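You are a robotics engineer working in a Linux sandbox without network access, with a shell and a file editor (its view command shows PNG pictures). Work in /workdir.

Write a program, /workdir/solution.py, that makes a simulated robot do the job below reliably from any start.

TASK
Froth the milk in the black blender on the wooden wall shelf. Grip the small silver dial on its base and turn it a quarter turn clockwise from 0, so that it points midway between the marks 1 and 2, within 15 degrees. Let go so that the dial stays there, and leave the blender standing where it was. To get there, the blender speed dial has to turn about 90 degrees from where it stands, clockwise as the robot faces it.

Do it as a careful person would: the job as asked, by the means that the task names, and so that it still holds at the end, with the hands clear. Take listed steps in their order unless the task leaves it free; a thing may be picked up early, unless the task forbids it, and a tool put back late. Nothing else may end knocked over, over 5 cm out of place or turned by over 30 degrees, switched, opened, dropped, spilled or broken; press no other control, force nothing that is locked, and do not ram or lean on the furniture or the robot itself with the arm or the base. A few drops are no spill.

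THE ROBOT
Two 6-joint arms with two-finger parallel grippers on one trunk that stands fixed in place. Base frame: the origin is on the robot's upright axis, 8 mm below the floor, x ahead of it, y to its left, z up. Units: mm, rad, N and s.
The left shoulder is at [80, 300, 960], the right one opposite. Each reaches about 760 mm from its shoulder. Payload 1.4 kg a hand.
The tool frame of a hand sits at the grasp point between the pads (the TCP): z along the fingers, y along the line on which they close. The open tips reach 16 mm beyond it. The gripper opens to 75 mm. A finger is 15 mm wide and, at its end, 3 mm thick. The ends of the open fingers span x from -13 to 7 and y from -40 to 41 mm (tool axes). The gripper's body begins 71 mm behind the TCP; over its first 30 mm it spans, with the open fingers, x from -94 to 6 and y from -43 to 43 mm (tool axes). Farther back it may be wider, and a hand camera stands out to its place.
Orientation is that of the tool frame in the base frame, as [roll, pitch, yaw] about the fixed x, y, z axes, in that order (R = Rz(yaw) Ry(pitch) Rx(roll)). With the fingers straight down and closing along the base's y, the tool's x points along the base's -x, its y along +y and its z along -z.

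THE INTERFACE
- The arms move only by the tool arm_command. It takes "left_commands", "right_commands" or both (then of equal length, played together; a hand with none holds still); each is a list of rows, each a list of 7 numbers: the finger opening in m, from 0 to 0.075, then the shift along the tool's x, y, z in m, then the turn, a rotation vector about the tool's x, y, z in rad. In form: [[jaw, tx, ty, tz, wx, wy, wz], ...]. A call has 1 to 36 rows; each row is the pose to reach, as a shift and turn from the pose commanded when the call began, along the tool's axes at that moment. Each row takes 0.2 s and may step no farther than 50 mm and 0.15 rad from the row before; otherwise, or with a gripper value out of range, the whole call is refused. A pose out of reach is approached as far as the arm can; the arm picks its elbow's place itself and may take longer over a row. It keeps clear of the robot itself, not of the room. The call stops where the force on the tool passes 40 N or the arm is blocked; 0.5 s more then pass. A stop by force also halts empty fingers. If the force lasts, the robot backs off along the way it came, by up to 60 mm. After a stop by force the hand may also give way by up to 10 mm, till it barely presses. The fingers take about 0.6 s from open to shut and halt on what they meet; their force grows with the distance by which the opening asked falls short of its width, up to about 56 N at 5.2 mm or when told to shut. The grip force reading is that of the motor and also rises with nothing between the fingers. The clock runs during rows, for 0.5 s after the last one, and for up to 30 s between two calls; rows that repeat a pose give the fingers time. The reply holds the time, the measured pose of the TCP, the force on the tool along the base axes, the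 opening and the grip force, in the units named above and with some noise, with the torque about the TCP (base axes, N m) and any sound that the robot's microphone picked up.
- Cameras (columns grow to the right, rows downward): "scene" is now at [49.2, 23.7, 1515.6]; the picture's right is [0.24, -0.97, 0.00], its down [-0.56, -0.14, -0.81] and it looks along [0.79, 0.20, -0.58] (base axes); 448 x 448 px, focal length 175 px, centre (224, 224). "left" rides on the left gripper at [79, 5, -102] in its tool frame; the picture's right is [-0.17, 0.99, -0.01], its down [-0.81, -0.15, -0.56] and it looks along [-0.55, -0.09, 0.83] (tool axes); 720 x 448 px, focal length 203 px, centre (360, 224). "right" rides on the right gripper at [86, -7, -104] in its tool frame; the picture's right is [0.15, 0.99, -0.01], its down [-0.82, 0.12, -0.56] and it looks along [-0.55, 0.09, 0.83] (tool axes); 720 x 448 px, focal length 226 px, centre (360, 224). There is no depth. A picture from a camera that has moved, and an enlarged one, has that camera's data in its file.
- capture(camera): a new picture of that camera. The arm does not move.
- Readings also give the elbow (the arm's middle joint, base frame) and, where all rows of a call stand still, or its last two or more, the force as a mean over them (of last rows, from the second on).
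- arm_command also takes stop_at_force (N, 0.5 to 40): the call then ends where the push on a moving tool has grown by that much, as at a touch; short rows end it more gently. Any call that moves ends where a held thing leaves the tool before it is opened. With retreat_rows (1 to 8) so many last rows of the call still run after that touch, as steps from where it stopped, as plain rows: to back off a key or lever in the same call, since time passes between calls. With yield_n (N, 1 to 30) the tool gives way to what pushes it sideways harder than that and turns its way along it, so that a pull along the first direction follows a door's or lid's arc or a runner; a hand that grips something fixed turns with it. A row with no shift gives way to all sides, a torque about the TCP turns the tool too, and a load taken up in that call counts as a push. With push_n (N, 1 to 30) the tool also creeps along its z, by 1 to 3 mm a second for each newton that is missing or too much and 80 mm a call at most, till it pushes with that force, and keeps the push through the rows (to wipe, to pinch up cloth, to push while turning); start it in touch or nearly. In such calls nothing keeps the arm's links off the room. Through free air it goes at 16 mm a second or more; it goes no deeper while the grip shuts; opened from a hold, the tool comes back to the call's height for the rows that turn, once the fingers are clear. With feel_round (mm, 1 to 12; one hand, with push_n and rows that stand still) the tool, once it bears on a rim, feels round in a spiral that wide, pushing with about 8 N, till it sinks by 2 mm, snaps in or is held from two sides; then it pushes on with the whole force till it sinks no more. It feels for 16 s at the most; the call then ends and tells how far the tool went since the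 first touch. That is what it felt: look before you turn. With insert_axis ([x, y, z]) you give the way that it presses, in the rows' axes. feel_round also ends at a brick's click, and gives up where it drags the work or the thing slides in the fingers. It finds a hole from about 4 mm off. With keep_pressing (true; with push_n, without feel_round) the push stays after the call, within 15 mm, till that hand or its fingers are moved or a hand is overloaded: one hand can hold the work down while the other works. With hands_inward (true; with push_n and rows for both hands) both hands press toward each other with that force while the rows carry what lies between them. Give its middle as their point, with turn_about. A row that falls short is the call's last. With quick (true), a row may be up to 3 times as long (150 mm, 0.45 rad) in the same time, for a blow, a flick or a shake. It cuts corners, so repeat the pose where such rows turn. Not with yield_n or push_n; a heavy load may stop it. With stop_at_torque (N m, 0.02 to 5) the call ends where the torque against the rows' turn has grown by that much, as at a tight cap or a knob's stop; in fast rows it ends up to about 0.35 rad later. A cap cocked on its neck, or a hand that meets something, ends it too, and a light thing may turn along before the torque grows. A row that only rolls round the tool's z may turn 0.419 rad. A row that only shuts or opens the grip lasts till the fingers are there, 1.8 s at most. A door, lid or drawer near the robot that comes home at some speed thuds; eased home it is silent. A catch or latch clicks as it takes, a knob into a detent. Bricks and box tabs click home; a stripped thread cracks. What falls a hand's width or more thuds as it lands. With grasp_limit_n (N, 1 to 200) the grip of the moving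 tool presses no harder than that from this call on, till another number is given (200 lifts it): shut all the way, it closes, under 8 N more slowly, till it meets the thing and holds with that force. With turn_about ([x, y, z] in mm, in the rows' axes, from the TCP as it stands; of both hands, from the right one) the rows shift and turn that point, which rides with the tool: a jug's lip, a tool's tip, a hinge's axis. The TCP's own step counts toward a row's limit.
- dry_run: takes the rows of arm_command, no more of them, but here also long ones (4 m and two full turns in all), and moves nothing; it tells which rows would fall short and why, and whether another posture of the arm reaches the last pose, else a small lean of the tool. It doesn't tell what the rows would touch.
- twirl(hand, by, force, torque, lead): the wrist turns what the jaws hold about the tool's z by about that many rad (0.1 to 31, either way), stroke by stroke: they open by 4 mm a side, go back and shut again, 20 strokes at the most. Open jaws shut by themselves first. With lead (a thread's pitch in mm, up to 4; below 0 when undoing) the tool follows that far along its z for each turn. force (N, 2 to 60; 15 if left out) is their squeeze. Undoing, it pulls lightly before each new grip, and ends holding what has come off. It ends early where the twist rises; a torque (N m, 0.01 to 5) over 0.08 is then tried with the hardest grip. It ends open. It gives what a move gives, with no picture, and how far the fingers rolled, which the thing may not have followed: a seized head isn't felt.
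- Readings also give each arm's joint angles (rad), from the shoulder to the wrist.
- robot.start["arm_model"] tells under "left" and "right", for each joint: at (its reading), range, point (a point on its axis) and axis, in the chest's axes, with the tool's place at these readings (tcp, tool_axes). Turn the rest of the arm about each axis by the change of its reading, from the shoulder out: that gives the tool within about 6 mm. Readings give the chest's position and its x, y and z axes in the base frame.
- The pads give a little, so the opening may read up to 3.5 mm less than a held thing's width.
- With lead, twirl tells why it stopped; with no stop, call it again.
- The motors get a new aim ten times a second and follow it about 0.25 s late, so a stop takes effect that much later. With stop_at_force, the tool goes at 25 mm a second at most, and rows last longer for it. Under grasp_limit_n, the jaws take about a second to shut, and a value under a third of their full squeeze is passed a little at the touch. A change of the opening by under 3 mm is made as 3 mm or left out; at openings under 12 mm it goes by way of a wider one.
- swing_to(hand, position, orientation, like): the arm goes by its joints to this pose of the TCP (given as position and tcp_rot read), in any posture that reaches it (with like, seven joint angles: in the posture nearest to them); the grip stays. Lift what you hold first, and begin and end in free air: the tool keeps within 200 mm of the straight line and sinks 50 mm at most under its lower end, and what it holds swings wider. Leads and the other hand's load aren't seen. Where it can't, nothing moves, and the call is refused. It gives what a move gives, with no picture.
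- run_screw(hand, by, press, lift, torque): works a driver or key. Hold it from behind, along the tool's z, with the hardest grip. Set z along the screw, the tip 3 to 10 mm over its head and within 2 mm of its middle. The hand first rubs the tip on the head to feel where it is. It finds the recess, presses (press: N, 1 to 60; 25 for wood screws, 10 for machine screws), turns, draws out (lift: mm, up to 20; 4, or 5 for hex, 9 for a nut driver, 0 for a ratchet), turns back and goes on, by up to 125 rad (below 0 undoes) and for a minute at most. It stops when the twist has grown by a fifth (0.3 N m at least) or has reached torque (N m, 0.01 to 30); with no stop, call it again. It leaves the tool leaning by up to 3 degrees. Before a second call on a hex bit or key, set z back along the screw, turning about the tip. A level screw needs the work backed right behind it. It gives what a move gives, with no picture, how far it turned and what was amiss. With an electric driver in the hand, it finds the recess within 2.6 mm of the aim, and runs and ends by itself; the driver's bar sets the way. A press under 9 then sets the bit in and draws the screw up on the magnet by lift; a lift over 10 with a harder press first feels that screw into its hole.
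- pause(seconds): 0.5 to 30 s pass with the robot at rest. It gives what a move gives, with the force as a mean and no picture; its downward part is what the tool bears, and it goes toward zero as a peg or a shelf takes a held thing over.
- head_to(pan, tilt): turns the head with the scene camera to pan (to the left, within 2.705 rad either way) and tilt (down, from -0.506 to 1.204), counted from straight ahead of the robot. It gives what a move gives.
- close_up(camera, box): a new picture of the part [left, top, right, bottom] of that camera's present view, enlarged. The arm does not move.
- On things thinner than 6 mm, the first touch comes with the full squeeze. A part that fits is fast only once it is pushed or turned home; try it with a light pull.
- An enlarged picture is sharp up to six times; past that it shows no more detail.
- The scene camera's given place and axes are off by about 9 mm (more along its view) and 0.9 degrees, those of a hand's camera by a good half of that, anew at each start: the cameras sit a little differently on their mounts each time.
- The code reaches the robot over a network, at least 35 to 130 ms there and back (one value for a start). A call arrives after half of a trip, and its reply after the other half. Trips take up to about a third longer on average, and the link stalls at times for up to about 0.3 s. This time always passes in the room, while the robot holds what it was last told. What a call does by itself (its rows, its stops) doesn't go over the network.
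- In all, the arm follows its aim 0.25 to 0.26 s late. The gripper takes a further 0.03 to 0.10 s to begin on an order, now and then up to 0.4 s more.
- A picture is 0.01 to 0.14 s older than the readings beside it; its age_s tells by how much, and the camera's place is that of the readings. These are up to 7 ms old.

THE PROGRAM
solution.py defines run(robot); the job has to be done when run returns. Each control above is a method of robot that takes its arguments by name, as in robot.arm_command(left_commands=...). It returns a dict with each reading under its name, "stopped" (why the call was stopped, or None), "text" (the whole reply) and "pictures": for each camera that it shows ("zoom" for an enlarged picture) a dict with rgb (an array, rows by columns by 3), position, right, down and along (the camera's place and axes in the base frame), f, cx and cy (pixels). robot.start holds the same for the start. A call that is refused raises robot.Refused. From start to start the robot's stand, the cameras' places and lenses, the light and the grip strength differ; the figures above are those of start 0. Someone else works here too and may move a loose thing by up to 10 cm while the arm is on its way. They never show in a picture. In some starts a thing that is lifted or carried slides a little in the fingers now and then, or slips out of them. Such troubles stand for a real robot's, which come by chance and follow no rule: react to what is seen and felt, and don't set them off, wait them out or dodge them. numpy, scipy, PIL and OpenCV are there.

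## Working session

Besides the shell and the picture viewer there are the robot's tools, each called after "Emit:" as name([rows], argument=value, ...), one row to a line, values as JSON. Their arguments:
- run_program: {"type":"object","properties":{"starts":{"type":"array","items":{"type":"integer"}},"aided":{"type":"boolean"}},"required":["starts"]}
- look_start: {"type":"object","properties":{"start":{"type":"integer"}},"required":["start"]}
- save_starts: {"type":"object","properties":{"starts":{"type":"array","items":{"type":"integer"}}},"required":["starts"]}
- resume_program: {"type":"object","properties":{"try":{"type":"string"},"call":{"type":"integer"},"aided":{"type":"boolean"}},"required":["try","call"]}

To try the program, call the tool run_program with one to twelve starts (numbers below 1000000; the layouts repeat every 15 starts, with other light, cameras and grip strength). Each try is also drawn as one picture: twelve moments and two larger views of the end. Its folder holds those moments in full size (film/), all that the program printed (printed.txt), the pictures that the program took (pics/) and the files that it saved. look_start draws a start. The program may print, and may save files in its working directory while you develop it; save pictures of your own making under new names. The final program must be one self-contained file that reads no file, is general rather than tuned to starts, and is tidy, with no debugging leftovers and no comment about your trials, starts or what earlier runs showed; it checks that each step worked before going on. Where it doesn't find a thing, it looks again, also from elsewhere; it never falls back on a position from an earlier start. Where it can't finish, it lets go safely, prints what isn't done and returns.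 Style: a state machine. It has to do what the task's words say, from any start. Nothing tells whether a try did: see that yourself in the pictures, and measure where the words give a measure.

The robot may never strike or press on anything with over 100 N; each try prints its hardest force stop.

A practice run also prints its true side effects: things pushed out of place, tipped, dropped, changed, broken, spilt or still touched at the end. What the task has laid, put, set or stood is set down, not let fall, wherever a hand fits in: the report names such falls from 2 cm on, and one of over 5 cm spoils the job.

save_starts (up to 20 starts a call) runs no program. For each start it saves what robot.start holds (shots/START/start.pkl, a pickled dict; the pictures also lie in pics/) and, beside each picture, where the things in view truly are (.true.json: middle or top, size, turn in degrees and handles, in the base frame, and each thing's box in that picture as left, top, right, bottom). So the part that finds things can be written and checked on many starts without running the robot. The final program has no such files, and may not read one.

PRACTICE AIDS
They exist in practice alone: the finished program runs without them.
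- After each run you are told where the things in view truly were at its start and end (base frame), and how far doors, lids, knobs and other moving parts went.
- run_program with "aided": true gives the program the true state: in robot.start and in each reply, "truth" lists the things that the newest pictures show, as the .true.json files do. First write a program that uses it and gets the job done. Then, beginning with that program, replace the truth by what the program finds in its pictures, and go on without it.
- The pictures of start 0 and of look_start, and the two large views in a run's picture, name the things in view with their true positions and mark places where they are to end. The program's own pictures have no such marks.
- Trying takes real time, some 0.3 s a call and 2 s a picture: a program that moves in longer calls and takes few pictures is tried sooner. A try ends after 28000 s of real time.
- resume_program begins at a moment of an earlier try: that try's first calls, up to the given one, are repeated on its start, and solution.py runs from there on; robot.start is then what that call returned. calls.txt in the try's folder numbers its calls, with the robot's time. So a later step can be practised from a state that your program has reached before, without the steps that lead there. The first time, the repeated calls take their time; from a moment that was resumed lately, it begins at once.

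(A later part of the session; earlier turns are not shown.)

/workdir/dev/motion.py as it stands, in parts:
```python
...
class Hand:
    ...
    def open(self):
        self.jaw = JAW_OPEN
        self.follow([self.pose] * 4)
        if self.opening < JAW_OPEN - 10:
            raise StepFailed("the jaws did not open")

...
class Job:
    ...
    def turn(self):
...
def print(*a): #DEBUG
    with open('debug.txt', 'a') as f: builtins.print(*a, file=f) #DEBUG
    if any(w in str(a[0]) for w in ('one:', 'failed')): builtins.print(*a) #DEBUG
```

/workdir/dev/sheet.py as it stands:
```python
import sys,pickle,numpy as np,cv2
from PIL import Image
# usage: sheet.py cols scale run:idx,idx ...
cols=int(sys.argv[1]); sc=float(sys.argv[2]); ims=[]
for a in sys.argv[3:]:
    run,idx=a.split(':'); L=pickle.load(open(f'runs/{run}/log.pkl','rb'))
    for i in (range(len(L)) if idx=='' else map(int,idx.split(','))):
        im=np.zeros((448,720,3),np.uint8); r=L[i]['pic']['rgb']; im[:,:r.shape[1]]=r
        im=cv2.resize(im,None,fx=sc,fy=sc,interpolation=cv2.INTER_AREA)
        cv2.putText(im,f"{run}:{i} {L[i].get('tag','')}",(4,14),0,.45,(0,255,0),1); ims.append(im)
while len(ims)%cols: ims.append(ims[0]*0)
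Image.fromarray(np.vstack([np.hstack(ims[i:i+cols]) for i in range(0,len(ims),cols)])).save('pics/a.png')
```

Emit:
run_program(starts=[30,31,32,33,34,35,36,37,40,41,42,44])

```text
start 30: the program ran to its end; ended at 49 s after 36 calls; force stops 0; side effects: none; picture: runs/009_start30/film.png
truly, at the start (base frame, mm): blender speed dial middle [562.0, 168.0, 1222.0], turned to 0.0 degrees (shut 0.0, open 120.0); air fryer timer dial middle [414.0, -263.0, 958.0], turned to 0.0 degrees (shut 0.0, open 270.0); air fryer temperature dial middle [403.0, -174.0, 958.0], turned to 0.0 degrees (shut 0.0, open 270.0); air fryer basket middle [460.0, -212.0, 829.0], slid to 0.0 (shut 0.0, open 125.0); air fryer middle [522.0, -204.0, 884.0], turned -83.0 degrees; black chocolate jug middle [573.0, 331.0, 1197.0], turned -145.0 degrees; steel tray middle [629.0, -191.0, 749.0], turned -83.0 degrees; checked cloth middle [449.0, -10.0, 688.0], its own corners [[434.0, 36.0, 634.0], [434.0, -57.0, 630.0], [470.0, -54.0, 634.0], [475.0, 43.0, 632.0]], 27% lying open; tall steel cup middle [605.0, 5.0, 762.0], turned 7.0 degrees; blender middle [654.0, 179.0, 1213.0], turned -83.0 degrees; air fryer plug middle [774.0, 83.0, 928.0], turned -83.0 degrees; right sink door middle [415.0, 539.0, 525.0], turned to 0.0 degrees (shut 0.0, open 54.0); kettle switch middle [642.0, -284.0, 1176.0], turned to 0.0 degrees (shut 0.0, open 14.0)
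truly, at the end (base frame, mm): blender speed dial middle [561.0, 168.0, 1222.0], turned to 89.3 degrees (shut 0.0, open 120.0); air fryer timer dial middle [414.0, -263.0, 958.0], turned to 0.0 degrees (shut 0.0, open 270.0); air fryer temperature dial middle [403.0, -174.0, 958.0], turned to 0.0 degrees (shut 0.0, open 270.0); air fryer basket middle [460.0, -212.0, 829.0], slid to 0.0 (shut 0.0, open 125.0); air fryer middle [522.0, -204.0, 884.0], turned -83.0 degrees; blender middle [654.0, 179.0, 1213.0], turned -83.0 degrees; black chocolate jug middle [573.0, 331.0, 1197.0], turned -145.0 degrees; blender jug middle [656.0, 154.0, 1391.0], turned -83.0 degrees; cream measuring jug middle [632.0, -46.0, 1180.0], turned -118.0 degrees; steel tray middle [629.0, -191.0, 749.0], turned -83.0 degrees; checked cloth middle [449.0, -10.0, 688.0], its own corners [[434.0, 36.0, 634.0], [434.0, -57.0, 630.0], [470.0, -54.0, 634.0], [475.0, 43.0, 632.0]], 27% lying open; blender lid middle [653.0, 179.0, 1500.0], turned -83.0 degrees; kettle switch middle [642.0, -284.0, 1176.0], turned to 0.0 degrees (shut 0.0, open 14.0); tall steel cup middle [605.0, 5.0, 762.0], turned 7.0 degrees
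truly, parts that move: blender speed dial turns from 0 (shut) to 120 (open) degrees: 0 at the start, 0 to 89.3 on the way, 89.3 at the end; air fryer timer dial turns from 0 (shut) to 270 (open) degrees: 0 at the start, 0 to 0 on the way, 0 at the end; air fryer temperature dial turns from 0 (shut) to 270 (open) degrees: 0 at the start, 0 to 0 on the way, 0 at the end; air fryer basket slides from 0 (shut) to 125 (open) mm: 0 at the start, 0 to 0 on the way, 0 at the end; right sink door turns from 0 (shut) to 54 (open) degrees: 0 at the start, 0 to 0 on the way, 0 at the end; kettle switch turns from 0 (shut) to 14 (open) degrees: 0 at the start, 0 to 0 on the way, 0 at the end; kettle lid turns from 0 (shut) to 82 (open) degrees: -0 at the start, -0 to -0 on the way, -0 at the end
Done: the dial stays 89 degrees clockwise from 0.

start 31: the program ran to its end; ended at 50 s after 36 calls; force stops 0; side effects: none; picture: runs/009_start31/film.png
truly, at the start (base frame, mm): blender speed dial middle [589.0, 190.0, 1216.0], turned to 0.0 degrees (shut 0.0, open 120.0); air fryer timer dial middle [420.0, -233.0, 952.0], turned to 0.0 degrees (shut 0.0, open 270.0); air fryer temperature dial middle [414.0, -143.0, 952.0], turned to 0.0 degrees (shut 0.0, open 270.0); air fryer basket middle [469.0, -185.0, 823.0], slid to 0.0 (shut 0.0, open 125.0); air fryer middle [531.0, -180.0, 878.0], turned -86.0 degrees; checked cloth middle [468.0, 18.0, 682.0], its own corners [[455.0, 64.0, 628.0], [450.0, -29.0, 624.0], [486.0, -27.0, 628.0], [496.0, 70.0, 626.0]], 27% lying open; black chocolate jug middle [608.0, 376.0, 1189.0], turned 167.0 degrees; steel tray middle [638.0, -173.0, 743.0], turned -86.0 degrees; tall steel cup middle [624.0,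 25.0, 756.0], turned 4.0 degrees; blender middle [682.0, 196.0, 1207.0], turned -86.0 degrees; air fryer plug middle [797.0, 94.0, 922.0], turned -86.0 degrees; kettle switch middle [647.0, -265.0, 1170.0], turned to 0.0 degrees (shut 0.0, open 14.0)
truly, at the end (base frame, mm): blender speed dial middle [589.0, 190.0, 1216.0], turned to 89.5 degrees (shut 0.0, open 120.0); air fryer timer dial middle [420.0, -233.0, 952.0], turned to 0.0 degrees (shut 0.0, open 270.0); air fryer temperature dial middle [414.0, -143.0, 952.0], turned to 0.0 degrees (shut 0.0, open 270.0); air fryer basket middle [469.0, -185.0, 823.0], slid to 0.0 (shut 0.0, open 125.0); air fryer middle [531.0, -180.0, 878.0], turned -86.0 degrees; blender middle [682.0, 196.0, 1207.0], turned -86.0 degrees; black chocolate jug middle [608.0, 376.0, 1189.0], turned 167.0 degrees; cream measuring jug middle [636.0, -5.0, 1176.0], turned -156.0 degrees; blender jug middle [683.0, 171.0, 1385.0], turned -86.0 degrees; blender lid middle [681.0, 196.0, 1494.0], turned -86.0 degrees; steel tray middle [638.0, -173.0, 743.0], turned -86.0 degrees; checked cloth middle [468.0, 18.0, 682.0], its own corners [[455.0, 64.0, 628.0], [450.0, -29.0, 624.0], [486.0, -27.0, 628.0], [496.0, 70.0, 626.0]], 27% lying open; kettle switch middle [647.0, -265.0, 1170.0], turned to 0.0 degrees (shut 0.0, open 14.0)
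truly, parts that move: blender speed dial turns from 0 (shut) to 120 (open) degrees: 0 at the start, 0 to 89.5 on the way, 89.5 at the end; air fryer timer dial turns from 0 (shut) to 270 (open) degrees: 0 at the start, 0 to 0 on the way, 0 at the end; air fryer temperature dial turns from 0 (shut) to 270 (open) degrees: 0 at the start, 0 to 0 on the way, 0 at the end; air fryer basket slides from 0 (shut) to 125 (open) mm: 0 at the start, 0 to 0 on the way, 0 at the end; kettle switch turns from 0 (shut) to 14 (open) degrees: 0 at the start, 0 to 0 on the way, 0 at the end; kettle lid turns from 0 (shut) to 82 (open) degrees: -0 at the start, -0 to -0 on the way, -0 at the end
Done: the dial stays 89 degrees clockwise from 0.

start 32: the program ran to its end; ended at 48 s after 36 calls; force stops 0; side effects: none; picture: runs/009_start32/film.png
truly, at the start (base frame, mm): blender speed dial middle [633.0, 148.0, 1215.0], turned to 0.0 degrees (shut 0.0, open 120.0); air fryer timer dial middle [459.0, -273.0, 950.0], turned to 0.0 degrees (shut 0.0, open 270.0); air fryer temperature dial middle [454.0, -183.0, 950.0], turned to 0.0 degrees (shut 0.0, open 270.0); air fryer basket middle [508.0, -225.0, 821.0], slid to 0.0 (shut 0.0, open 125.0); air fryer middle [570.0, -221.0, 877.0], turned -87.0 degrees; black chocolate jug middle [638.0, 316.0, 1189.0], turned 162.0 degrees; checked cloth middle [510.0, -23.0, 681.0], its own corners [[497.0, 24.0, 627.0], [491.0, -69.0, 622.0], [527.0, -67.0, 626.0], [538.0, 29.0, 624.0]], 27% lying open; steel tray middle [678.0, -215.0, 741.0], turned -87.0 degrees; tall steel cup middle [666.0, -17.0, 753.0], turned 3.0 degrees; right sink door middle [509.0, 527.0, 517.0], turned to 0.0 degrees (shut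 0.0, open 54.0)
truly, at the end (base frame, mm): blender speed dial middle [632.0, 148.0, 1215.0], turned to 89.0 degrees (shut 0.0, open 120.0); air fryer timer dial middle [459.0, -273.0, 950.0], turned to 0.0 degrees (shut 0.0, open 270.0); air fryer temperature dial middle [454.0, -183.0, 950.0], turned to 0.0 degrees (shut 0.0, open 270.0); air fryer basket middle [508.0, -225.0, 821.0], slid to 0.0 (shut 0.0, open 125.0); black chocolate jug middle [638.0, 316.0, 1189.0], turned 162.0 degrees; blender middle [725.0, 154.0, 1206.0], turned -87.0 degrees; air fryer middle [570.0, -221.0, 877.0], turned -87.0 degrees; blender jug middle [726.0, 129.0, 1383.0], turned -87.0 degrees; cream measuring jug middle [731.0, -56.0, 1173.0], turned -148.0 degrees; blender lid middle [724.0, 154.0, 1493.0], turned -87.0 degrees; checked cloth middle [510.0, -23.0, 681.0], its own corners [[497.0, 24.0, 627.0], [491.0, -69.0, 622.0], [527.0, -67.0, 626.0], [538.0, 29.0, 624.0]], 27% lying open; steel tray middle [678.0, -215.0, 741.0], turned -87.0 degrees
truly, parts that move: blender speed dial turns from 0 (shut) to 120 (open) degrees: 0 at the start, 0 to 89 on the way, 89 at the end; air fryer timer dial turns from 0 (shut) to 270 (open) degrees: 0 at the start, 0 to 0 on the way, 0 at the end; air fryer temperature dial turns from 0 (shut) to 270 (open) degrees: 0 at the start, 0 to 0 on the way, 0 at the end; air fryer basket slides from 0 (shut) to 125 (open) mm: 0 at the start, 0 to 0 on the way, 0 at the end; right sink door turns from 0 (shut) to 54 (open) degrees: 0 at the start, 0 to 0 on the way, 0 at the end; kettle lid turns from 0 (shut) to 82 (open) degrees: -0 at the start, -0 to -0 on the way, -0 at the end
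Done: the dial stays 89 degrees clockwise from 0.

start 33: the program ran to its end; ended at 48 s after 36 calls; force stops 0; side effects: none; picture: runs/009_start33/film.png
truly, at the start (base frame, mm): blender speed dial middle [559.0, 165.0, 1205.0], turned to 0.0 degrees (shut 0.0, open 120.0); air fryer timer dial middle [360.0, -244.0, 941.0], turned to 0.0 degrees (shut 0.0, open 270.0); air fryer basket middle [412.0, -200.0, 812.0], slid to 0.0 (shut 0.0, open 125.0); air fryer middle [474.0, -200.0, 867.0], turned -90.0 degrees; air fryer temperature dial middle [360.0, -154.0, 941.0], turned to 0.0 degrees (shut 0.0, open 270.0); steel tray middle [582.0, -200.0, 732.0], turned -90.0 degrees; black chocolate jug middle [602.0, 326.0, 1173.0], turned -170.0 degrees; kettle switch middle [584.0, -293.0, 1159.0], turned to 0.0 degrees (shut 0.0, open 14.0); checked cloth middle [426.0, 2.0, 671.0], its own corners [[416.0, 50.0, 617.0], [405.0, -43.0, 613.0], [441.0, -43.0, 617.0], [458.0, 52.0, 615.0]], 27% lying open; tall steel cup middle [582.0, -2.0, 737.0], turned 0.0 degrees; sunflower oil bottle middle [608.0, -374.0, 1247.0], turned -25.0 degrees; kettle base middle [656.0, -208.0, 1132.0], turned -70.0 degrees; blender middle [652.0, 165.0, 1196.0], turned -90.0 degrees; quilted pot holder middle [741.0, -454.0, 695.0], turned 0.0 degrees; kettle base cord middle [723.0, -361.0, 1135.0]; air fryer plug middle [760.0, 55.0, 911.0], turned -90.0 degrees
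truly, at the end (base frame, mm): blender speed dial middle [559.0, 165.0, 1205.0], turned to 90.2 degrees (shut 0.0, open 120.0); air fryer timer dial middle [360.0, -244.0, 941.0], turned to 0.0 degrees (shut 0.0, open 270.0); air fryer basket middle [412.0, -200.0, 812.0], slid to 0.0 (shut 0.0, open 125.0); air fryer middle [474.0, -200.0, 867.0], turned -90.0 degrees; air fryer temperature dial middle [360.0, -154.0, 941.0], turned to 0.0 degrees (shut 0.0, open 270.0); blender middle [652.0, 165.0, 1196.0], turned -90.0 degrees; black chocolate jug middle [602.0, 326.0, 1173.0], turned -170.0 degrees; blender jug middle [651.0, 140.0, 1374.0], turned -90.0 degrees; steel tray middle [582.0, -200.0, 732.0], turned -90.0 degrees; cream measuring jug middle [619.0, -45.0, 1164.0], turned -159.0 degrees; kettle switch middle [584.0, -293.0, 1159.0], turned to 0.0 degrees (shut 0.0, open 14.0); blender cord middle [744.0, 137.0, 1136.0]; blender plug middle [760.0, 115.0, 1211.0], turned -90.0 degrees; blender lid middle [651.0, 165.0, 1484.0], turned -90.0 degrees; sunflower oil bottle middle [608.0, -374.0, 1247.0], turned -25.0 degrees; kettle base middle [656.0, -208.0, 1132.0], turned -70.0 degrees
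truly, parts that move: blender speed dial turns from 0 (shut) to 120 (open) degrees: 0 at the start, 0 to 90.2 on the way, 90.2 at the end; air fryer timer dial turns from 0 (shut) to 270 (open) degrees: 0 at the start, 0 to 0 on the way, 0 at the end; air fryer basket slides from 0 (shut) to 125 (open) mm: 0 at the start, 0 to 0 on the way, 0 at the end; air fryer temperature dial turns from 0 (shut) to 270 (open) degrees: 0 at the start, 0 to 0 on the way, 0 at the end; kettle switch turns from 0 (shut) to 14 (open) degrees: 0 at the start, 0 to 0 on the way, 0 at the end; kettle lid turns from 0 (shut) to 82 (open) degrees: -0 at the start, -0 to -0 on the way, -0 at the end
Done: the dial stays 90 degrees clockwise from 0.

start 34: the program ran to its end; ended at 50 s after 36 calls; force stops 0; side effects: none; picture: runs/009_start34/film.png
truly, at the start (base frame, mm): blender speed dial middle [607.0, 201.0, 1221.0], turned to 0.0 degrees (shut 0.0, open 120.0); air fryer timer dial middle [450.0, -227.0, 956.0], turned to 0.0 degrees (shut 0.0, open 270.0); air fryer temperature dial middle [441.0, -138.0, 956.0], turned to 0.0 degrees (shut 0.0, open 270.0); air fryer basket middle [497.0, -177.0, 827.0], slid to 0.0 (shut 0.0, open 125.0); air fryer middle [560.0, -171.0, 883.0], turned -84.0 degrees; checked cloth middle [491.0, 25.0, 686.0], its own corners [[477.0, 71.0, 632.0], [474.0, -22.0, 628.0], [510.0, -19.0, 632.0], [517.0, 78.0, 630.0]], 27% lying open; tall steel cup middle [647.0, 37.0, 754.0], turned 6.0 degrees; steel tray middle [667.0, -160.0, 747.0], turned -84.0 degrees; black chocolate jug middle [683.0, 373.0, 1192.0], turned -157.0 degrees
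truly, at the end (base frame, mm): blender speed dial middle [607.0, 201.0, 1221.0], turned to 89.7 degrees (shut 0.0, open 120.0); air fryer timer dial middle [450.0, -227.0, 956.0], turned to 0.0 degrees (shut 0.0, open 270.0); air fryer temperature dial middle [441.0, -138.0, 956.0], turned to 0.0 degrees (shut 0.0, open 270.0); air fryer basket middle [497.0, -177.0, 827.0], slid to 0.0 (shut 0.0, open 125.0); blender middle [699.0, 210.0, 1212.0], turned -84.0 degrees; cream measuring jug middle [645.0, 7.0, 1178.0], turned -148.0 degrees; air fryer middle [560.0, -171.0, 883.0], turned -84.0 degrees; blender jug middle [701.0, 185.0, 1389.0], turned -84.0 degrees; black chocolate jug middle [683.0, 373.0, 1192.0], turned -157.0 degrees; blender lid middle [698.0, 210.0, 1499.0], turned -84.0 degrees; steel tray middle [667.0, -160.0, 747.0], turned -84.0 degrees; checked cloth middle [491.0, 25.0, 686.0], its own corners [[477.0, 71.0, 632.0], [474.0, -22.0, 628.0], [510.0, -19.0, 632.0], [517.0, 78.0, 630.0]], 27% lying open
truly, parts that move: blender speed dial turns from 0 (shut) to 120 (open) degrees: 0 at the start, 0 to 89.7 on the way, 89.7 at the end; air fryer timer dial turns from 0 (shut) to 270 (open) degrees: 0 at the start, 0 to 0 on the way, 0 at the end; air fryer temperature dial turns from 0 (shut) to 270 (open) degrees: 0 at the start, 0 to 0 on the way, 0 at the end; air fryer basket slides from 0 (shut) to 125 (open) mm: 0 at the start, 0 to 0 on the way, 0 at the end; kettle lid turns from 0 (shut) to 82 (open) degrees: -0 at the start, -0 to -0 on the way, -0 at the end
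Done: the dial stays 89 degrees clockwise from 0.

start 35: the program ran to its end; ended at 48 s after 36 calls; force stops 0; side effects: none; picture: runs/009_start35/film.png
truly, at the start (base frame, mm): blender speed dial middle [544.0, 181.0, 1209.0], turned to 0.0 degrees (shut 0.0, open 120.0); air fryer timer dial middle [359.0, -235.0, 944.0], turned to 0.0 degrees (shut 0.0, open 270.0); air fryer basket middle [409.0, -188.0, 815.0], slid to 0.0 (shut 0.0, open 125.0); air fryer middle [471.0, -186.0, 871.0], turned -88.0 degrees; air fryer temperature dial middle [356.0, -145.0, 944.0], turned to 0.0 degrees (shut 0.0, open 270.0); black chocolate jug middle [551.0, 346.0, 1181.0], turned 172.0 degrees; steel tray middle [579.0, -183.0, 735.0], turned -88.0 degrees; checked cloth middle [416.0, 14.0, 675.0], its own corners [[405.0, 61.0, 621.0], [397.0, -32.0, 616.0], [433.0, -31.0, 620.0], [446.0, 65.0, 618.0]], 27% lying open; tall steel cup middle [573.0, 15.0, 741.0], turned 2.0 degrees; kettle switch middle [584.0, -276.0, 1162.0], turned to 0.0 degrees (shut 0.0, open 14.0); blender middle [637.0, 184.0, 1200.0], turned -88.0 degrees; sunflower oil bottle middle [594.0, -342.0, 1241.0], turned -92.0 degrees; air fryer plug middle [748.0, 78.0, 914.0], turned -88.0 degrees; quilted pot holder middle [747.0, -431.0, 698.0], turned 2.0 degrees; kettle base middle [653.0, -189.0, 1136.0], turned -68.0 degrees; kettle base cord middle [725.0, -339.0, 1139.0]
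truly, at the end (base frame, mm): blender speed dial middle [544.0, 181.0, 1209.0], turned to 90.5 degrees (shut 0.0, open 120.0); air fryer timer dial middle [359.0, -235.0, 944.0], turned to 0.0 degrees (shut 0.0, open 270.0); air fryer basket middle [409.0, -188.0, 815.0], slid to 0.0 (shut 0.0, open 125.0); air fryer middle [471.0, -186.0, 871.0], turned -88.0 degrees; black chocolate jug middle [551.0, 346.0, 1181.0], turned 172.0 degrees; air fryer temperature dial middle [356.0, -145.0, 944.0], turned to 0.0 degrees (shut 0.0, open 270.0); blender middle [637.0, 184.0, 1200.0], turned -88.0 degrees; blender jug middle [637.0, 159.0, 1377.0], turned -88.0 degrees; cream measuring jug middle [574.0, -43.0, 1168.0], turned -138.0 degrees; steel tray middle [579.0, -183.0, 735.0], turned -88.0 degrees; kettle switch middle [584.0, -276.0, 1162.0], turned to 0.0 degrees (shut 0.0, open 14.0); blender lid middle [636.0, 184.0, 1487.0], turned -88.0 degrees; sunflower oil bottle middle [594.0, -342.0, 1241.0], turned -92.0 degrees; quilted pot holder middle [747.0, -431.0, 698.0], turned 2.0 degrees; kettle base middle [653.0, -189.0, 1136.0], turned -68.0 degrees; kettle base cord middle [725.0, -339.0, 1139.0]
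truly, parts that move: blender speed dial turns from 0 (shut) to 120 (open) degrees: 0 at the start, 0 to 90.5 on the way, 90.5 at the end; air fryer timer dial turns from 0 (shut) to 270 (open) degrees: 0 at the start, 0 to 0 on the way, 0 at the end; air fryer basket slides from 0 (shut) to 125 (open) mm: 0 at the start, 0 to 0 on the way, 0 at the end; air fryer temperature dial turns from 0 (shut) to 270 (open) degrees: 0 at the start, 0 to 0 on the way, 0 at the end; kettle switch turns from 0 (shut) to 14 (open) degrees: 0 at the start, 0 to 0 on the way, 0 at the end; kettle lid turns from 0 (shut) to 82 (open) degrees: -0 at the start, -0 to -0 on the way, -0 at the end
Done: the dial stays 90 degrees clockwise from 0.

start 36: the program ran to its end; ended at 49 s after 36 calls; force stops 0; side effects: none; picture: runs/009_start36/film.png
truly, at the start (base frame, mm): blender speed dial middle [590.0, 138.0, 1208.0], turned to 0.0 degrees (shut 0.0, open 120.0); air fryer temperature dial middle [405.0, -190.0, 943.0], turned to 0.0 degrees (shut 0.0, open 270.0); air fryer basket middle [458.0, -232.0, 814.0], slid to 0.0 (shut 0.0, open 125.0); air fryer middle [521.0, -230.0, 870.0], turned -88.0 degrees; checked cloth middle [464.0, -30.0, 673.0], its own corners [[452.0, 17.0, 619.0], [445.0, -76.0, 615.0], [480.0, -75.0, 619.0], [493.0, 21.0, 617.0]], 27% lying open; steel tray middle [628.0, -225.0, 734.0], turned -88.0 degrees; black chocolate jug middle [648.0, 299.0, 1182.0], turned -134.0 degrees; tall steel cup middle [620.0, -27.0, 739.0], turned 2.0 degrees; kettle switch middle [634.0, -318.0, 1161.0], turned to 0.0 degrees (shut 0.0, open 14.0); right sink door middle [474.0, 520.0, 510.0], turned to 0.0 degrees (shut 0.0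, open 54.0); blender middle [683.0, 142.0, 1199.0], turned -88.0 degrees
truly, at the end (base frame, mm): blender speed dial middle [590.0, 139.0, 1208.0], turned to 89.4 degrees (shut 0.0, open 120.0); air fryer temperature dial middle [405.0, -190.0, 943.0], turned to 0.0 degrees (shut 0.0, open 270.0); air fryer basket middle [458.0, -232.0, 814.0], slid to 0.0 (shut 0.0, open 125.0); air fryer middle [521.0, -230.0, 870.0], turned -88.0 degrees; blender middle [682.0, 142.0, 1199.0], turned -88.0 degrees; black chocolate jug middle [648.0, 299.0, 1182.0], turned -134.0 degrees; blender jug middle [683.0, 117.0, 1376.0], turned -88.0 degrees; cream measuring jug middle [628.0, -74.0, 1172.0], turned -141.0 degrees; checked cloth middle [464.0, -30.0, 673.0], its own corners [[452.0, 17.0, 619.0], [445.0, -76.0, 615.0], [480.0, -75.0, 619.0], [493.0, 21.0, 617.0]], 27% lying open; steel tray middle [628.0, -225.0, 734.0], turned -88.0 degrees; blender lid middle [682.0, 142.0, 1486.0], turned -88.0 degrees; tall steel cup middle [620.0, -27.0, 739.0], turned 2.0 degrees; kettle switch middle [634.0, -318.0, 1161.0], turned to 0.0 degrees (shut 0.0, open 14.0)
truly, parts that move: blender speed dial turns from 0 (shut) to 120 (open) degrees: 0 at the start, 0 to 89.4 on the way, 89.4 at the end; air fryer temperature dial turns from 0 (shut) to 270 (open) degrees: 0 at the start, 0 to 0 on the way, 0 at the end; air fryer basket slides from 0 (shut) to 125 (open) mm: 0 at the start, 0 to 0 on the way, 0 at the end; kettle switch turns from 0 (shut) to 14 (open) degrees: 0 at the start, 0 to 0 on the way, 0 at the end; right sink door turns from 0 (shut) to 54 (open) degrees: 0 at the start, 0 to 0 on the way, 0 at the end; kettle lid turns from 0 (shut) to 82 (open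) degrees: -0 at the start, -0 to -0 on the way, -0 at the end
Done: the dial stays 89 degrees clockwise from 0.

start 37: the program ran to its end; ended at 51 s after 40 calls; force stops 0; side effects: none; picture: runs/009_start37/film.png
truly, at the start (base frame, mm): blender speed dial middle [607.0, 158.0, 1215.0], turned to 0.0 degrees (shut 0.0, open 120.0); air fryer timer dial middle [428.0, -261.0, 951.0], turned to 0.0 degrees (shut 0.0, open 270.0); air fryer temperature dial middle [424.0, -171.0, 951.0], turned to 0.0 degrees (shut 0.0, open 270.0); air fryer basket middle [477.0, -214.0, 822.0], slid to 0.0 (shut 0.0, open 125.0); air fryer middle [540.0, -211.0, 877.0], turned -87.0 degrees; checked cloth middle [482.0, -12.0, 681.0], its own corners [[470.0, 35.0, 627.0], [463.0, -58.0, 623.0], [499.0, -56.0, 626.0], [511.0, 40.0, 624.0]], 27% lying open; steel tray middle [647.0, -206.0, 741.0], turned -87.0 degrees; black chocolate jug middle [660.0, 344.0, 1188.0], turned 153.0 degrees; tall steel cup middle [638.0, -8.0, 750.0], turned 3.0 degrees; right sink door middle [488.0, 538.0, 518.0], turned to 0.0 degrees (shut 0.0, open 54.0)
truly, at the end (base frame, mm): blender speed dial middle [607.0, 158.0, 1215.0], turned to 89.6 degrees (shut 0.0, open 120.0); air fryer timer dial middle [428.0, -261.0, 951.0], turned to 0.0 degrees (shut 0.0, open 270.0); air fryer temperature dial middle [424.0, -171.0, 951.0], turned to 0.0 degrees (shut 0.0, open 270.0); air fryer basket middle [477.0, -214.0, 822.0], slid to 0.0 (shut 0.0, open 125.0); air fryer middle [540.0, -211.0, 877.0], turned -87.0 degrees; blender middle [699.0, 162.0, 1206.0], turned -87.0 degrees; cream measuring jug middle [639.0, -49.0, 1178.0], turned -153.0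 degrees; blender jug middle [700.0, 137.0, 1384.0], turned -87.0 degrees; black chocolate jug middle [660.0, 344.0, 1188.0], turned 153.0 degrees; blender lid middle [699.0, 162.0, 1493.0], turned -87.0 degrees; steel tray middle [647.0, -206.0, 741.0], turned -87.0 degrees; checked cloth middle [482.0, -12.0, 681.0], its own corners [[470.0, 35.0, 627.0], [463.0, -58.0, 623.0], [499.0, -56.0, 626.0], [511.0, 40.0, 624.0]], 27% lying open
truly, parts that move: blender speed dial turns from 0 (shut) to 120 (open) degrees: 0 at the start, 0 to 89.6 on the way, 89.6 at the end; air fryer timer dial turns from 0 (shut) to 270 (open) degrees: 0 at the start, 0 to 0 on the way, 0 at the end; air fryer temperature dial turns from 0 (shut) to 270 (open) degrees: 0 at the start, 0 to 0 on the way, 0 at the end; air fryer basket slides from 0 (shut) to 125 (open) mm: 0 at the start, 0 to 0 on the way, 0 at the end; right sink door turns from 0 (shut) to 54 (open) degrees: 0 at the start, 0 to 0 on the way, 0 at the end; kettle lid turns from 0 (shut) to 82 (open) degrees: -0 at the start, -0 to -0 on the way, -0 at the end
Done: the dial stays 89 degrees clockwise from 0.

start 40: the program ran to its end; ended at 48 s after 36 calls; force stops 0; side effects: none; picture: runs/009_start40/film.png
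truly, at the start (base frame, mm): blender speed dial middle [591.0, 149.0, 1213.0], turned to 0.0 degrees (shut 0.0, open 120.0); air fryer timer dial middle [404.0, -267.0, 949.0], turned to 0.0 degrees (shut 0.0, open 270.0); air fryer basket middle [455.0, -220.0, 820.0], slid to 0.0 (shut 0.0, open 125.0); air fryer temperature dial middle [402.0, -177.0, 949.0], turned to 0.0 degrees (shut 0.0, open 270.0); air fryer middle [518.0, -219.0, 875.0], turned -88.0 degrees; steel tray middle [625.0, -215.0, 740.0], turned -88.0 degrees; checked cloth middle [463.0, -18.0, 679.0], its own corners [[452.0, 29.0, 625.0], [443.0, -64.0, 621.0], [479.0, -63.0, 625.0], [493.0, 32.0, 623.0]], 27% lying open; kettle switch middle [630.0, -309.0, 1167.0], turned to 0.0 degrees (shut 0.0, open 14.0); black chocolate jug middle [666.0, 308.0, 1186.0], turned -142.0 degrees; tall steel cup middle [619.0, -18.0, 753.0], turned 2.0 degrees; sunflower oil bottle middle [618.0, -423.0, 1262.0], turned -47.0 degrees; right sink door middle [479.0, 531.0, 516.0], turned to 0.0 degrees (shut 0.0, open 54.0); kettle base middle [699.0, -221.0, 1140.0], turned -68.0 degrees
truly, at the end (base frame, mm): blender speed dial middle [591.0, 149.0, 1213.0], turned to 90.1 degrees (shut 0.0, open 120.0); air fryer timer dial middle [404.0, -267.0, 949.0], turned to 0.0 degrees (shut 0.0, open 270.0); air fryer basket middle [455.0, -220.0, 820.0], slid to 0.0 (shut 0.0, open 125.0); air fryer temperature dial middle [402.0, -177.0, 949.0], turned to 0.0 degrees (shut 0.0, open 270.0); air fryer middle [518.0, -219.0, 875.0], turned -88.0 degrees; blender middle [684.0, 151.0, 1204.0], turned -89.0 degrees; blender jug middle [684.0, 126.0, 1382.0], turned -89.0 degrees; black chocolate jug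 middle [666.0, 308.0, 1186.0], turned -142.0 degrees; cream measuring jug middle [649.0, -51.0, 1173.0], turned -168.0 degrees; steel tray middle [625.0, -215.0, 740.0], turned -88.0 degrees; blender lid middle [683.0, 151.0, 1491.0], turned -89.0 degrees; kettle switch middle [630.0, -309.0, 1167.0], turned to 0.0 degrees (shut 0.0, open 14.0); sunflower oil bottle middle [618.0, -423.0, 1262.0], turned -47.0 degrees; checked cloth middle [463.0, -18.0, 679.0], its own corners [[452.0, 29.0, 625.0], [443.0, -64.0, 621.0], [479.0, -63.0, 625.0], [493.0, 32.0, 623.0]], 27% lying open; kettle base middle [699.0, -221.0, 1140.0], turned -68.0 degrees
truly, parts that move: blender speed dial turns from 0 (shut) to 120 (open) degrees: 0 at the start, 0 to 90.1 on the way, 90.1 at the end; air fryer timer dial turns from 0 (shut) to 270 (open) degrees: 0 at the start, 0 to 0 on the way, 0 at the end; air fryer basket slides from 0 (shut) to 125 (open) mm: 0 at the start, 0 to 0 on the way, 0 at the end; air fryer temperature dial turns from 0 (shut) to 270 (open) degrees: 0 at the start, 0 to 0 on the way, 0 at the end; kettle switch turns from 0 (shut) to 14 (open) degrees: 0 at the start, 0 to 0 on the way, 0 at the end; right sink door turns from 0 (shut) to 54 (open) degrees: 0 at the start, 0 to 0 on the way, 0 at the end; kettle lid turns from 0 (shut) to 82 (open) degrees: -0 at the start, -0 to -0 on the way, -0 at the end
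Done: the dial stays 90 degrees clockwise from 0.

start 41: the program ran to its end; ended at 54 s after 42 calls; force stops 0; side effects: none; picture: runs/009_start41/film.png
truly, at the start (base frame, mm): blender speed dial middle [636.0, 103.0, 1220.0], turned to 0.0 degrees (shut 0.0, open 120.0); air fryer timer dial middle [440.0, -309.0, 955.0], turned to 0.0 degrees (shut 0.0, open 270.0); air fryer temperature dial middle [439.0, -219.0, 955.0], turned to 0.0 degrees (shut 0.0, open 270.0); air fryer basket middle [491.0, -263.0, 826.0], slid to 0.0 (shut 0.0, open 125.0); air fryer middle [554.0, -263.0, 882.0], turned -90.0 degrees; checked cloth middle [504.0, -62.0, 685.0], its own corners [[494.0, -14.0, 631.0], [483.0, -107.0, 627.0], [519.0, -107.0, 631.0], [535.0, -11.0, 629.0]], 27% lying open; steel tray middle [662.0, -262.0, 746.0], turned -90.0 degrees; black chocolate jug middle [647.0, 277.0, 1192.0], turned 146.0 degrees; right sink door middle [533.0, 488.0, 522.0], turned to 0.0 degrees (shut 0.0, open 54.0); sponge middle [538.0, 717.0, 919.0]; tall steel cup middle [660.0, -64.0, 753.0], turned 0.0 degrees
truly, at the end (base frame, mm): blender speed dial middle [636.0, 103.0, 1220.0], turned to 89.9 degrees (shut 0.0, open 120.0); air fryer timer dial middle [440.0, -309.0, 955.0], turned to 0.0 degrees (shut 0.0, open 270.0); air fryer temperature dial middle [439.0, -219.0, 955.0], turned to 0.0 degrees (shut 0.0, open 270.0); air fryer basket middle [491.0, -263.0, 826.0], slid to 0.0 (shut 0.0, open 125.0); air fryer middle [554.0, -263.0, 882.0], turned -90.0 degrees; black chocolate jug middle [647.0, 277.0, 1192.0], turned 146.0 degrees; blender middle [728.0, 103.0, 1211.0], turned -90.0 degrees; cream measuring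 jug middle [662.0, -86.0, 1177.0], turned -163.0 degrees; blender jug middle [728.0, 78.0, 1388.0], turned -90.0 degrees; checked cloth middle [504.0, -62.0, 685.0], its own corners [[494.0, -14.0, 631.0], [483.0, -107.0, 627.0], [519.0, -107.0, 631.0], [535.0, -11.0, 629.0]], 27% lying open; blender lid middle [728.0, 103.0, 1498.0], turned -90.0 degrees; steel tray middle [662.0, -262.0, 746.0], turned -90.0 degrees; tall steel cup middle [660.0, -64.0, 753.0], turned 0.0 degrees
truly, parts that move: blender speed dial turns from 0 (shut) to 120 (open) degrees: 0 at the start, 0 to 89.9 on the way, 89.9 at the end; air fryer timer dial turns from 0 (shut) to 270 (open) degrees: 0 at the start, 0 to 0 on the way, 0 at the end; air fryer temperature dial turns from 0 (shut) to 270 (open) degrees: 0 at the start, 0 to 0 on the way, 0 at the end; air fryer basket slides from 0 (shut) to 125 (open) mm: 0 at the start, 0 to 0 on the way, 0 at the end; right sink door turns from 0 (shut) to 54 (open) degrees: 0 at the start, 0 to 0 on the way, 0 at the end; kettle lid turns from 0 (shut) to 82 (open) degrees: -0 at the start, -0 to -0 on the way, -0 at the end
Done: the dial stays 90 degrees clockwise from 0.

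start 42: the program ran to its end; ended at 50 s after 36 calls; force stops 0; side effects: none; picture: runs/009_start42/film.png
truly, at the start (base frame, mm): blender speed dial middle [603.0, 187.0, 1219.0], turned to 0.0 degrees (shut 0.0, open 120.0); air fryer timer dial middle [439.0, -238.0, 954.0], turned to 0.0 degrees (shut 0.0, open 270.0); air fryer temperature dial middle [432.0, -148.0, 954.0], turned to 0.0 degrees (shut 0.0, open 270.0); air fryer basket middle [487.0, -189.0, 826.0], slid to 0.0 (shut 0.0, open 125.0); air fryer middle [549.0, -184.0, 881.0], turned -85.0 degrees; checked cloth middle [484.0, 13.0, 685.0], its own corners [[471.0, 60.0, 631.0], [467.0, -33.0, 627.0], [503.0, -31.0, 630.0], [511.0, 66.0, 628.0]], 27% lying open; black chocolate jug middle [617.0, 373.0, 1193.0], turned 159.0 degrees; tall steel cup middle [640.0, 23.0, 749.0], turned 5.0 degrees; steel tray middle [657.0, -175.0, 745.0], turned -85.0 degrees
truly, at the end (base frame, mm): blender speed dial middle [603.0, 187.0, 1219.0], turned to 89.3 degrees (shut 0.0, open 120.0); air fryer timer dial middle [439.0, -238.0, 954.0], turned to 0.0 degrees (shut 0.0, open 270.0); air fryer temperature dial middle [432.0, -148.0, 954.0], turned to 0.0 degrees (shut 0.0, open 270.0); air fryer basket middle [487.0, -189.0, 826.0], slid to 0.0 (shut 0.0, open 125.0); blender middle [695.0, 195.0, 1210.0], turned -85.0 degrees; air fryer middle [549.0, -184.0, 881.0], turned -85.0 degrees; black chocolate jug middle [617.0, 373.0, 1193.0], turned 159.0 degrees; blender jug middle [697.0, 170.0, 1387.0], turned -85.0 degrees; cream measuring jug middle [661.0, -13.0, 1179.0], turned -156.0 degrees; blender lid middle [695.0, 195.0, 1497.0], turned -85.0 degrees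; steel tray middle [657.0, -175.0, 745.0], turned -85.0 degrees; checked cloth middle [484.0, 13.0, 685.0], its own corners [[471.0, 60.0, 631.0], [467.0, -33.0, 627.0], [503.0, -31.0, 630.0], [511.0, 66.0, 628.0]], 27% lying open
truly, parts that move: blender speed dial turns from 0 (shut) to 120 (open) degrees: 0 at the start, 0 to 89.3 on the way, 89.3 at the end; air fryer timer dial turns from 0 (shut) to 270 (open) degrees: 0 at the start, 0 to 0 on the way, 0 at the end; air fryer temperature dial turns from 0 (shut) to 270 (open) degrees: 0 at the start, 0 to 0 on the way, 0 at the end; air fryer basket slides from 0 (shut) to 125 (open) mm: 0 at the start, 0 to 0 on the way, 0 at the end; kettle lid turns from 0 (shut) to 82 (open) degrees: -0 at the start, -0 to -0 on the way, -0 at the end
Done: the dial stays 89 degrees clockwise from 0.

start 44: the program ran to its end; ended at 52 s after 36 calls; force stops 0; side effects: none; picture: runs/009_start44/film.png
truly, at the start (base frame, mm): blender speed dial middle [594.0, 200.0, 1206.0], turned to 0.0 degrees (shut 0.0, open 120.0); air fryer timer dial middle [438.0, -229.0, 941.0], turned to 0.0 degrees (shut 0.0, open 270.0); air fryer temperature dial middle [428.0, -139.0, 941.0], turned to 0.0 degrees (shut 0.0, open 270.0); air fryer basket middle [484.0, -179.0, 812.0], slid to 0.0 (shut 0.0, open 125.0); air fryer middle [547.0, -172.0, 868.0], turned -84.0 degrees; checked cloth middle [478.0, 24.0, 671.0], its own corners [[463.0, 70.0, 617.0], [461.0, -23.0, 613.0], [497.0, -20.0, 617.0], [504.0, 76.0, 615.0]], 27% lying open; tall steel cup middle [634.0, 36.0, 736.0], turned 6.0 degrees; steel tray middle [654.0, -161.0, 732.0], turned -84.0 degrees; black chocolate jug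 middle [672.0, 394.0, 1180.0], turned 161.0 degrees; blender middle [686.0, 209.0, 1197.0], turned -84.0 degrees; air fryer plug middle [804.0, 111.0, 911.0], turned -84.0 degrees
truly, at the end (base frame, mm): blender speed dial middle [593.0, 200.0, 1206.0], turned to 90.0 degrees (shut 0.0, open 120.0); air fryer timer dial middle [438.0, -229.0, 941.0], turned to 0.0 degrees (shut 0.0, open 270.0); air fryer temperature dial middle [428.0, -139.0, 941.0], turned to 0.0 degrees (shut 0.0, open 270.0); air fryer basket middle [484.0, -179.0, 812.0], slid to 0.0 (shut 0.0, open 125.0); blender middle [686.0, 209.0, 1197.0], turned -84.0 degrees; air fryer middle [547.0, -172.0, 868.0], turned -84.0 degrees; cream measuring jug middle [632.0, 14.0, 1165.0], turned -150.0 degrees; blender jug middle [688.0, 184.0, 1374.0], turned -84.0 degrees; black chocolate jug middle [672.0, 394.0, 1180.0], turned 161.0 degrees; blender lid middle [685.0, 209.0, 1484.0], turned -84.0 degrees; steel tray middle [654.0, -161.0, 732.0], turned -84.0 degrees; checked cloth middle [478.0, 24.0, 671.0], its own corners [[463.0, 70.0, 617.0], [461.0, -23.0, 613.0], [497.0, -20.0, 617.0], [504.0, 76.0, 615.0]], 27% lying open
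truly, parts that move: blender speed dial turns from 0 (shut) to 120 (open) degrees: 0 at the start, 0 to 90 on the way, 90 at the end; air fryer timer dial turns from 0 (shut) to 270 (open) degrees: 0 at the start, 0 to 0 on the way, 0 at the end; air fryer temperature dial turns from 0 (shut) to 270 (open) degrees: 0 at the start, 0 to 0 on the way, 0 at the end; air fryer basket slides from 0 (shut) to 125 (open) mm: 0 at the start, 0 to 0 on the way, 0 at the end; kettle lid turns from 0 (shut) to 82 (open) degrees: -0 at the start, -0 to -0 on the way, -0 at the end
Done: the dial stays 90 degrees clockwise from 0.
```

```bash
cd /workdir; cat > dev/margins.py <<'EOF'
import sys,re,glob,numpy as np
np.set_printoptions(precision=1,suppress=True,linewidth=200)
def nums(s): return np.array([float(x) for x in re.findall(r'-?\d+\.?\d*',s)])
for d in sorted(p for a in sys.argv[1:] for p in glob.glob(f'runs/{a}*')):
    L=open(d+'/debug.txt').read().splitlines(); st=''; tips=[]; ptr=[]; fits=[]; sh=None; worst=0; grip=turn=ds=None; lean=None; res=0; big=0
    for l in L:
        if not l.startswith(' '): st=l; continue
        k=l.split()[0]
        if k=='tip': tips.append(round(nums(l)[0],2))
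        if k=='shift': sh=nums(l)
        if k=='lean': lean=nums(l)[0]
        if k=='pointer': n=nums(l); ptr.append(f'{n[0]:.0f}/{n[1]/n[2]:.1f}')
        if k=='fit':
            a=re.findall(r'\[(.*?)\]',l); s=np.sort(nums(a[0]))[::-1]; fits.append(s[3]); res=max(res,np.sort(nums(a[1]))[:4].max())
        if k=='miss': big=max(big,np.linalg.norm(nums(l)[:3]))
        if k=='dial-scene':
            n=nums(l)
            if st=='FACE_DIAL' and ds is None: ds=n[:6]
            if st=='APPROACH': worst=max(worst,np.hypot(*n[6:8])); last=n[6:]
        if k=='miss' and st=='TURN': turn=nums(l)
    print(d[5:],'tips',*tips,'sh',sh[:3],f'{abs(sh[3:]).max():.1f}','ptr',*ptr,f'fit {min(fits):.2f} {res:.2f}','ds',np.round(ds),f'lat {worst:.1f}',last,'turn',turn[:3],turn[12],f'big {big:.0f} lean {lean:.2f}')
EOF
python3 dev/margins.py 008 009; sed -n '/APPROACH/,/GRIP/p' runs/009_start41/debug.txt | grep -v fit | cut -c1-130
```

```text
APPROACH
   miss [ 0.66 -0.01 -0.59] [0.4  0.05 0.25] F [-4.7, 2.1, -4.0] T [-0.01, -0.05, 0.04] w 74.9 0.0 None None
  dial-scene [ -5.99  -4.87 -18.34] [-1.2  -3.42  0.51] tip in dial [ -3.35  -0.29 -58.42]
   miss [0.8  0.3  0.48] [ 0.15 -0.25  0.24] F [-4.5, 2.2, -3.9] T [0.01, -0.04, 0.02] w 74.9 0.1 None None
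  dial-scene [ -4.43  -5.06 -18.84] [-1.16 -3.5   0.53] tip in dial [ -1.59  -0.61 -39.88]
   miss [0.23 0.58 0.84] [ 0.11 -0.09  0.18] F [-5.9, 1.9, -4.8] T [-0.07, -0.01, 0.06] w 74.9 0.1 None None
  dial-scene [ -3.8   -5.36 -19.1 ] [-1.15 -3.56  0.55] tip in dial [ -0.2   -0.09 -27.54]
   miss [-1.93 -1.86  0.07] [ 0.11 -0.07 -0.02] F [-4.9, 2.5, -3.4] T [-0.08, 0.0, 0.01] w 74.9 0.0 None None
  dial-scene [ -2.76  -5.8  -19.45] [-1.1  -3.6   0.56] tip in dial [ -2.13   2.9  -16.65]
   miss [ 2.61  1.51 -0.56] [-0.04  0.29  0.3 ] F [-5.6, 2.9, -3.0] T [-0.07, -0.09, 0.08] w 74.9 0.1 None None
  dial-scene [ -2.53  -5.55 -19.42] [-1.14 -3.61  0.53] tip in dial [ 0.26 -3.3  -9.49]
   miss [-2.62 -1.19 -0.26] [ 0.07 -0.1  -0.04] F [-5.3, 1.9, -3.5] T [-0.07, -0.01, -0.01] w 74.9 0.0 None None
  dial-scene [ -1.69  -5.82 -19.51] [-1.09 -3.59  0.55] tip in dial [-1.06  3.17 -3.59]
   miss [ 2.74  0.08 -0.55] [-0.09  0.26  0.23] F [-5.1, 2.6, -3.8] T [-0.06, -0.06, 0.03] w 74.9 0.0 None None
  dial-scene [ -1.87  -5.59 -19.61] [-1.12 -3.59  0.51] tip in dial [-0.69 -2.91 -3.38]
   miss [ 2.62  0.73 -0.21] [-0.15  0.28 -0.04] F [-0.4, -0.2, 0.3] T [-0.07, 0.0, 0.0] w 74.9 0.0 None None
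  dial-scene [ -1.08  -5.5  -19.84] [-1.11 -3.54  0.53] tip in dial [-0.97 -2.89 -3.53]
   miss [ 1.5   0.27 -0.21] [-0.05  0.05 -0.18] F [0.9, -0.8, 2.0] T [-0.02, 0.01, 0.01] w 74.9 0.0 None None
  dial-scene [ -0.44  -5.51 -20.21] [-1.1  -3.5   0.54] tip in dial [-0.86 -1.51 -3.38]
GRIPTraceback (most recent call last):
  File "/workdir/dev/margins.py", line 5, in <module>
    L=open(d+'/debug.txt').read().splitlines(); st=''; tips=[]; ptr=[]; fits=[]; sh=None; worst=0; grip=turn=ds=None; lean=None; res=0; big=0
      ~~~~^^^^^^^^^^^^^^^^
FileNotFoundError: [Errno 2] No such file or directory: 'runs/008_start13/debug.txt'
```

```bash
cd /workdir; python3 dev/sheet.py 4 0.45 $(for s in 30 31 32 33 34 35 36 37 40 41 42 44; do echo 009_start$s:1; done)
```

```text
(no output)
```

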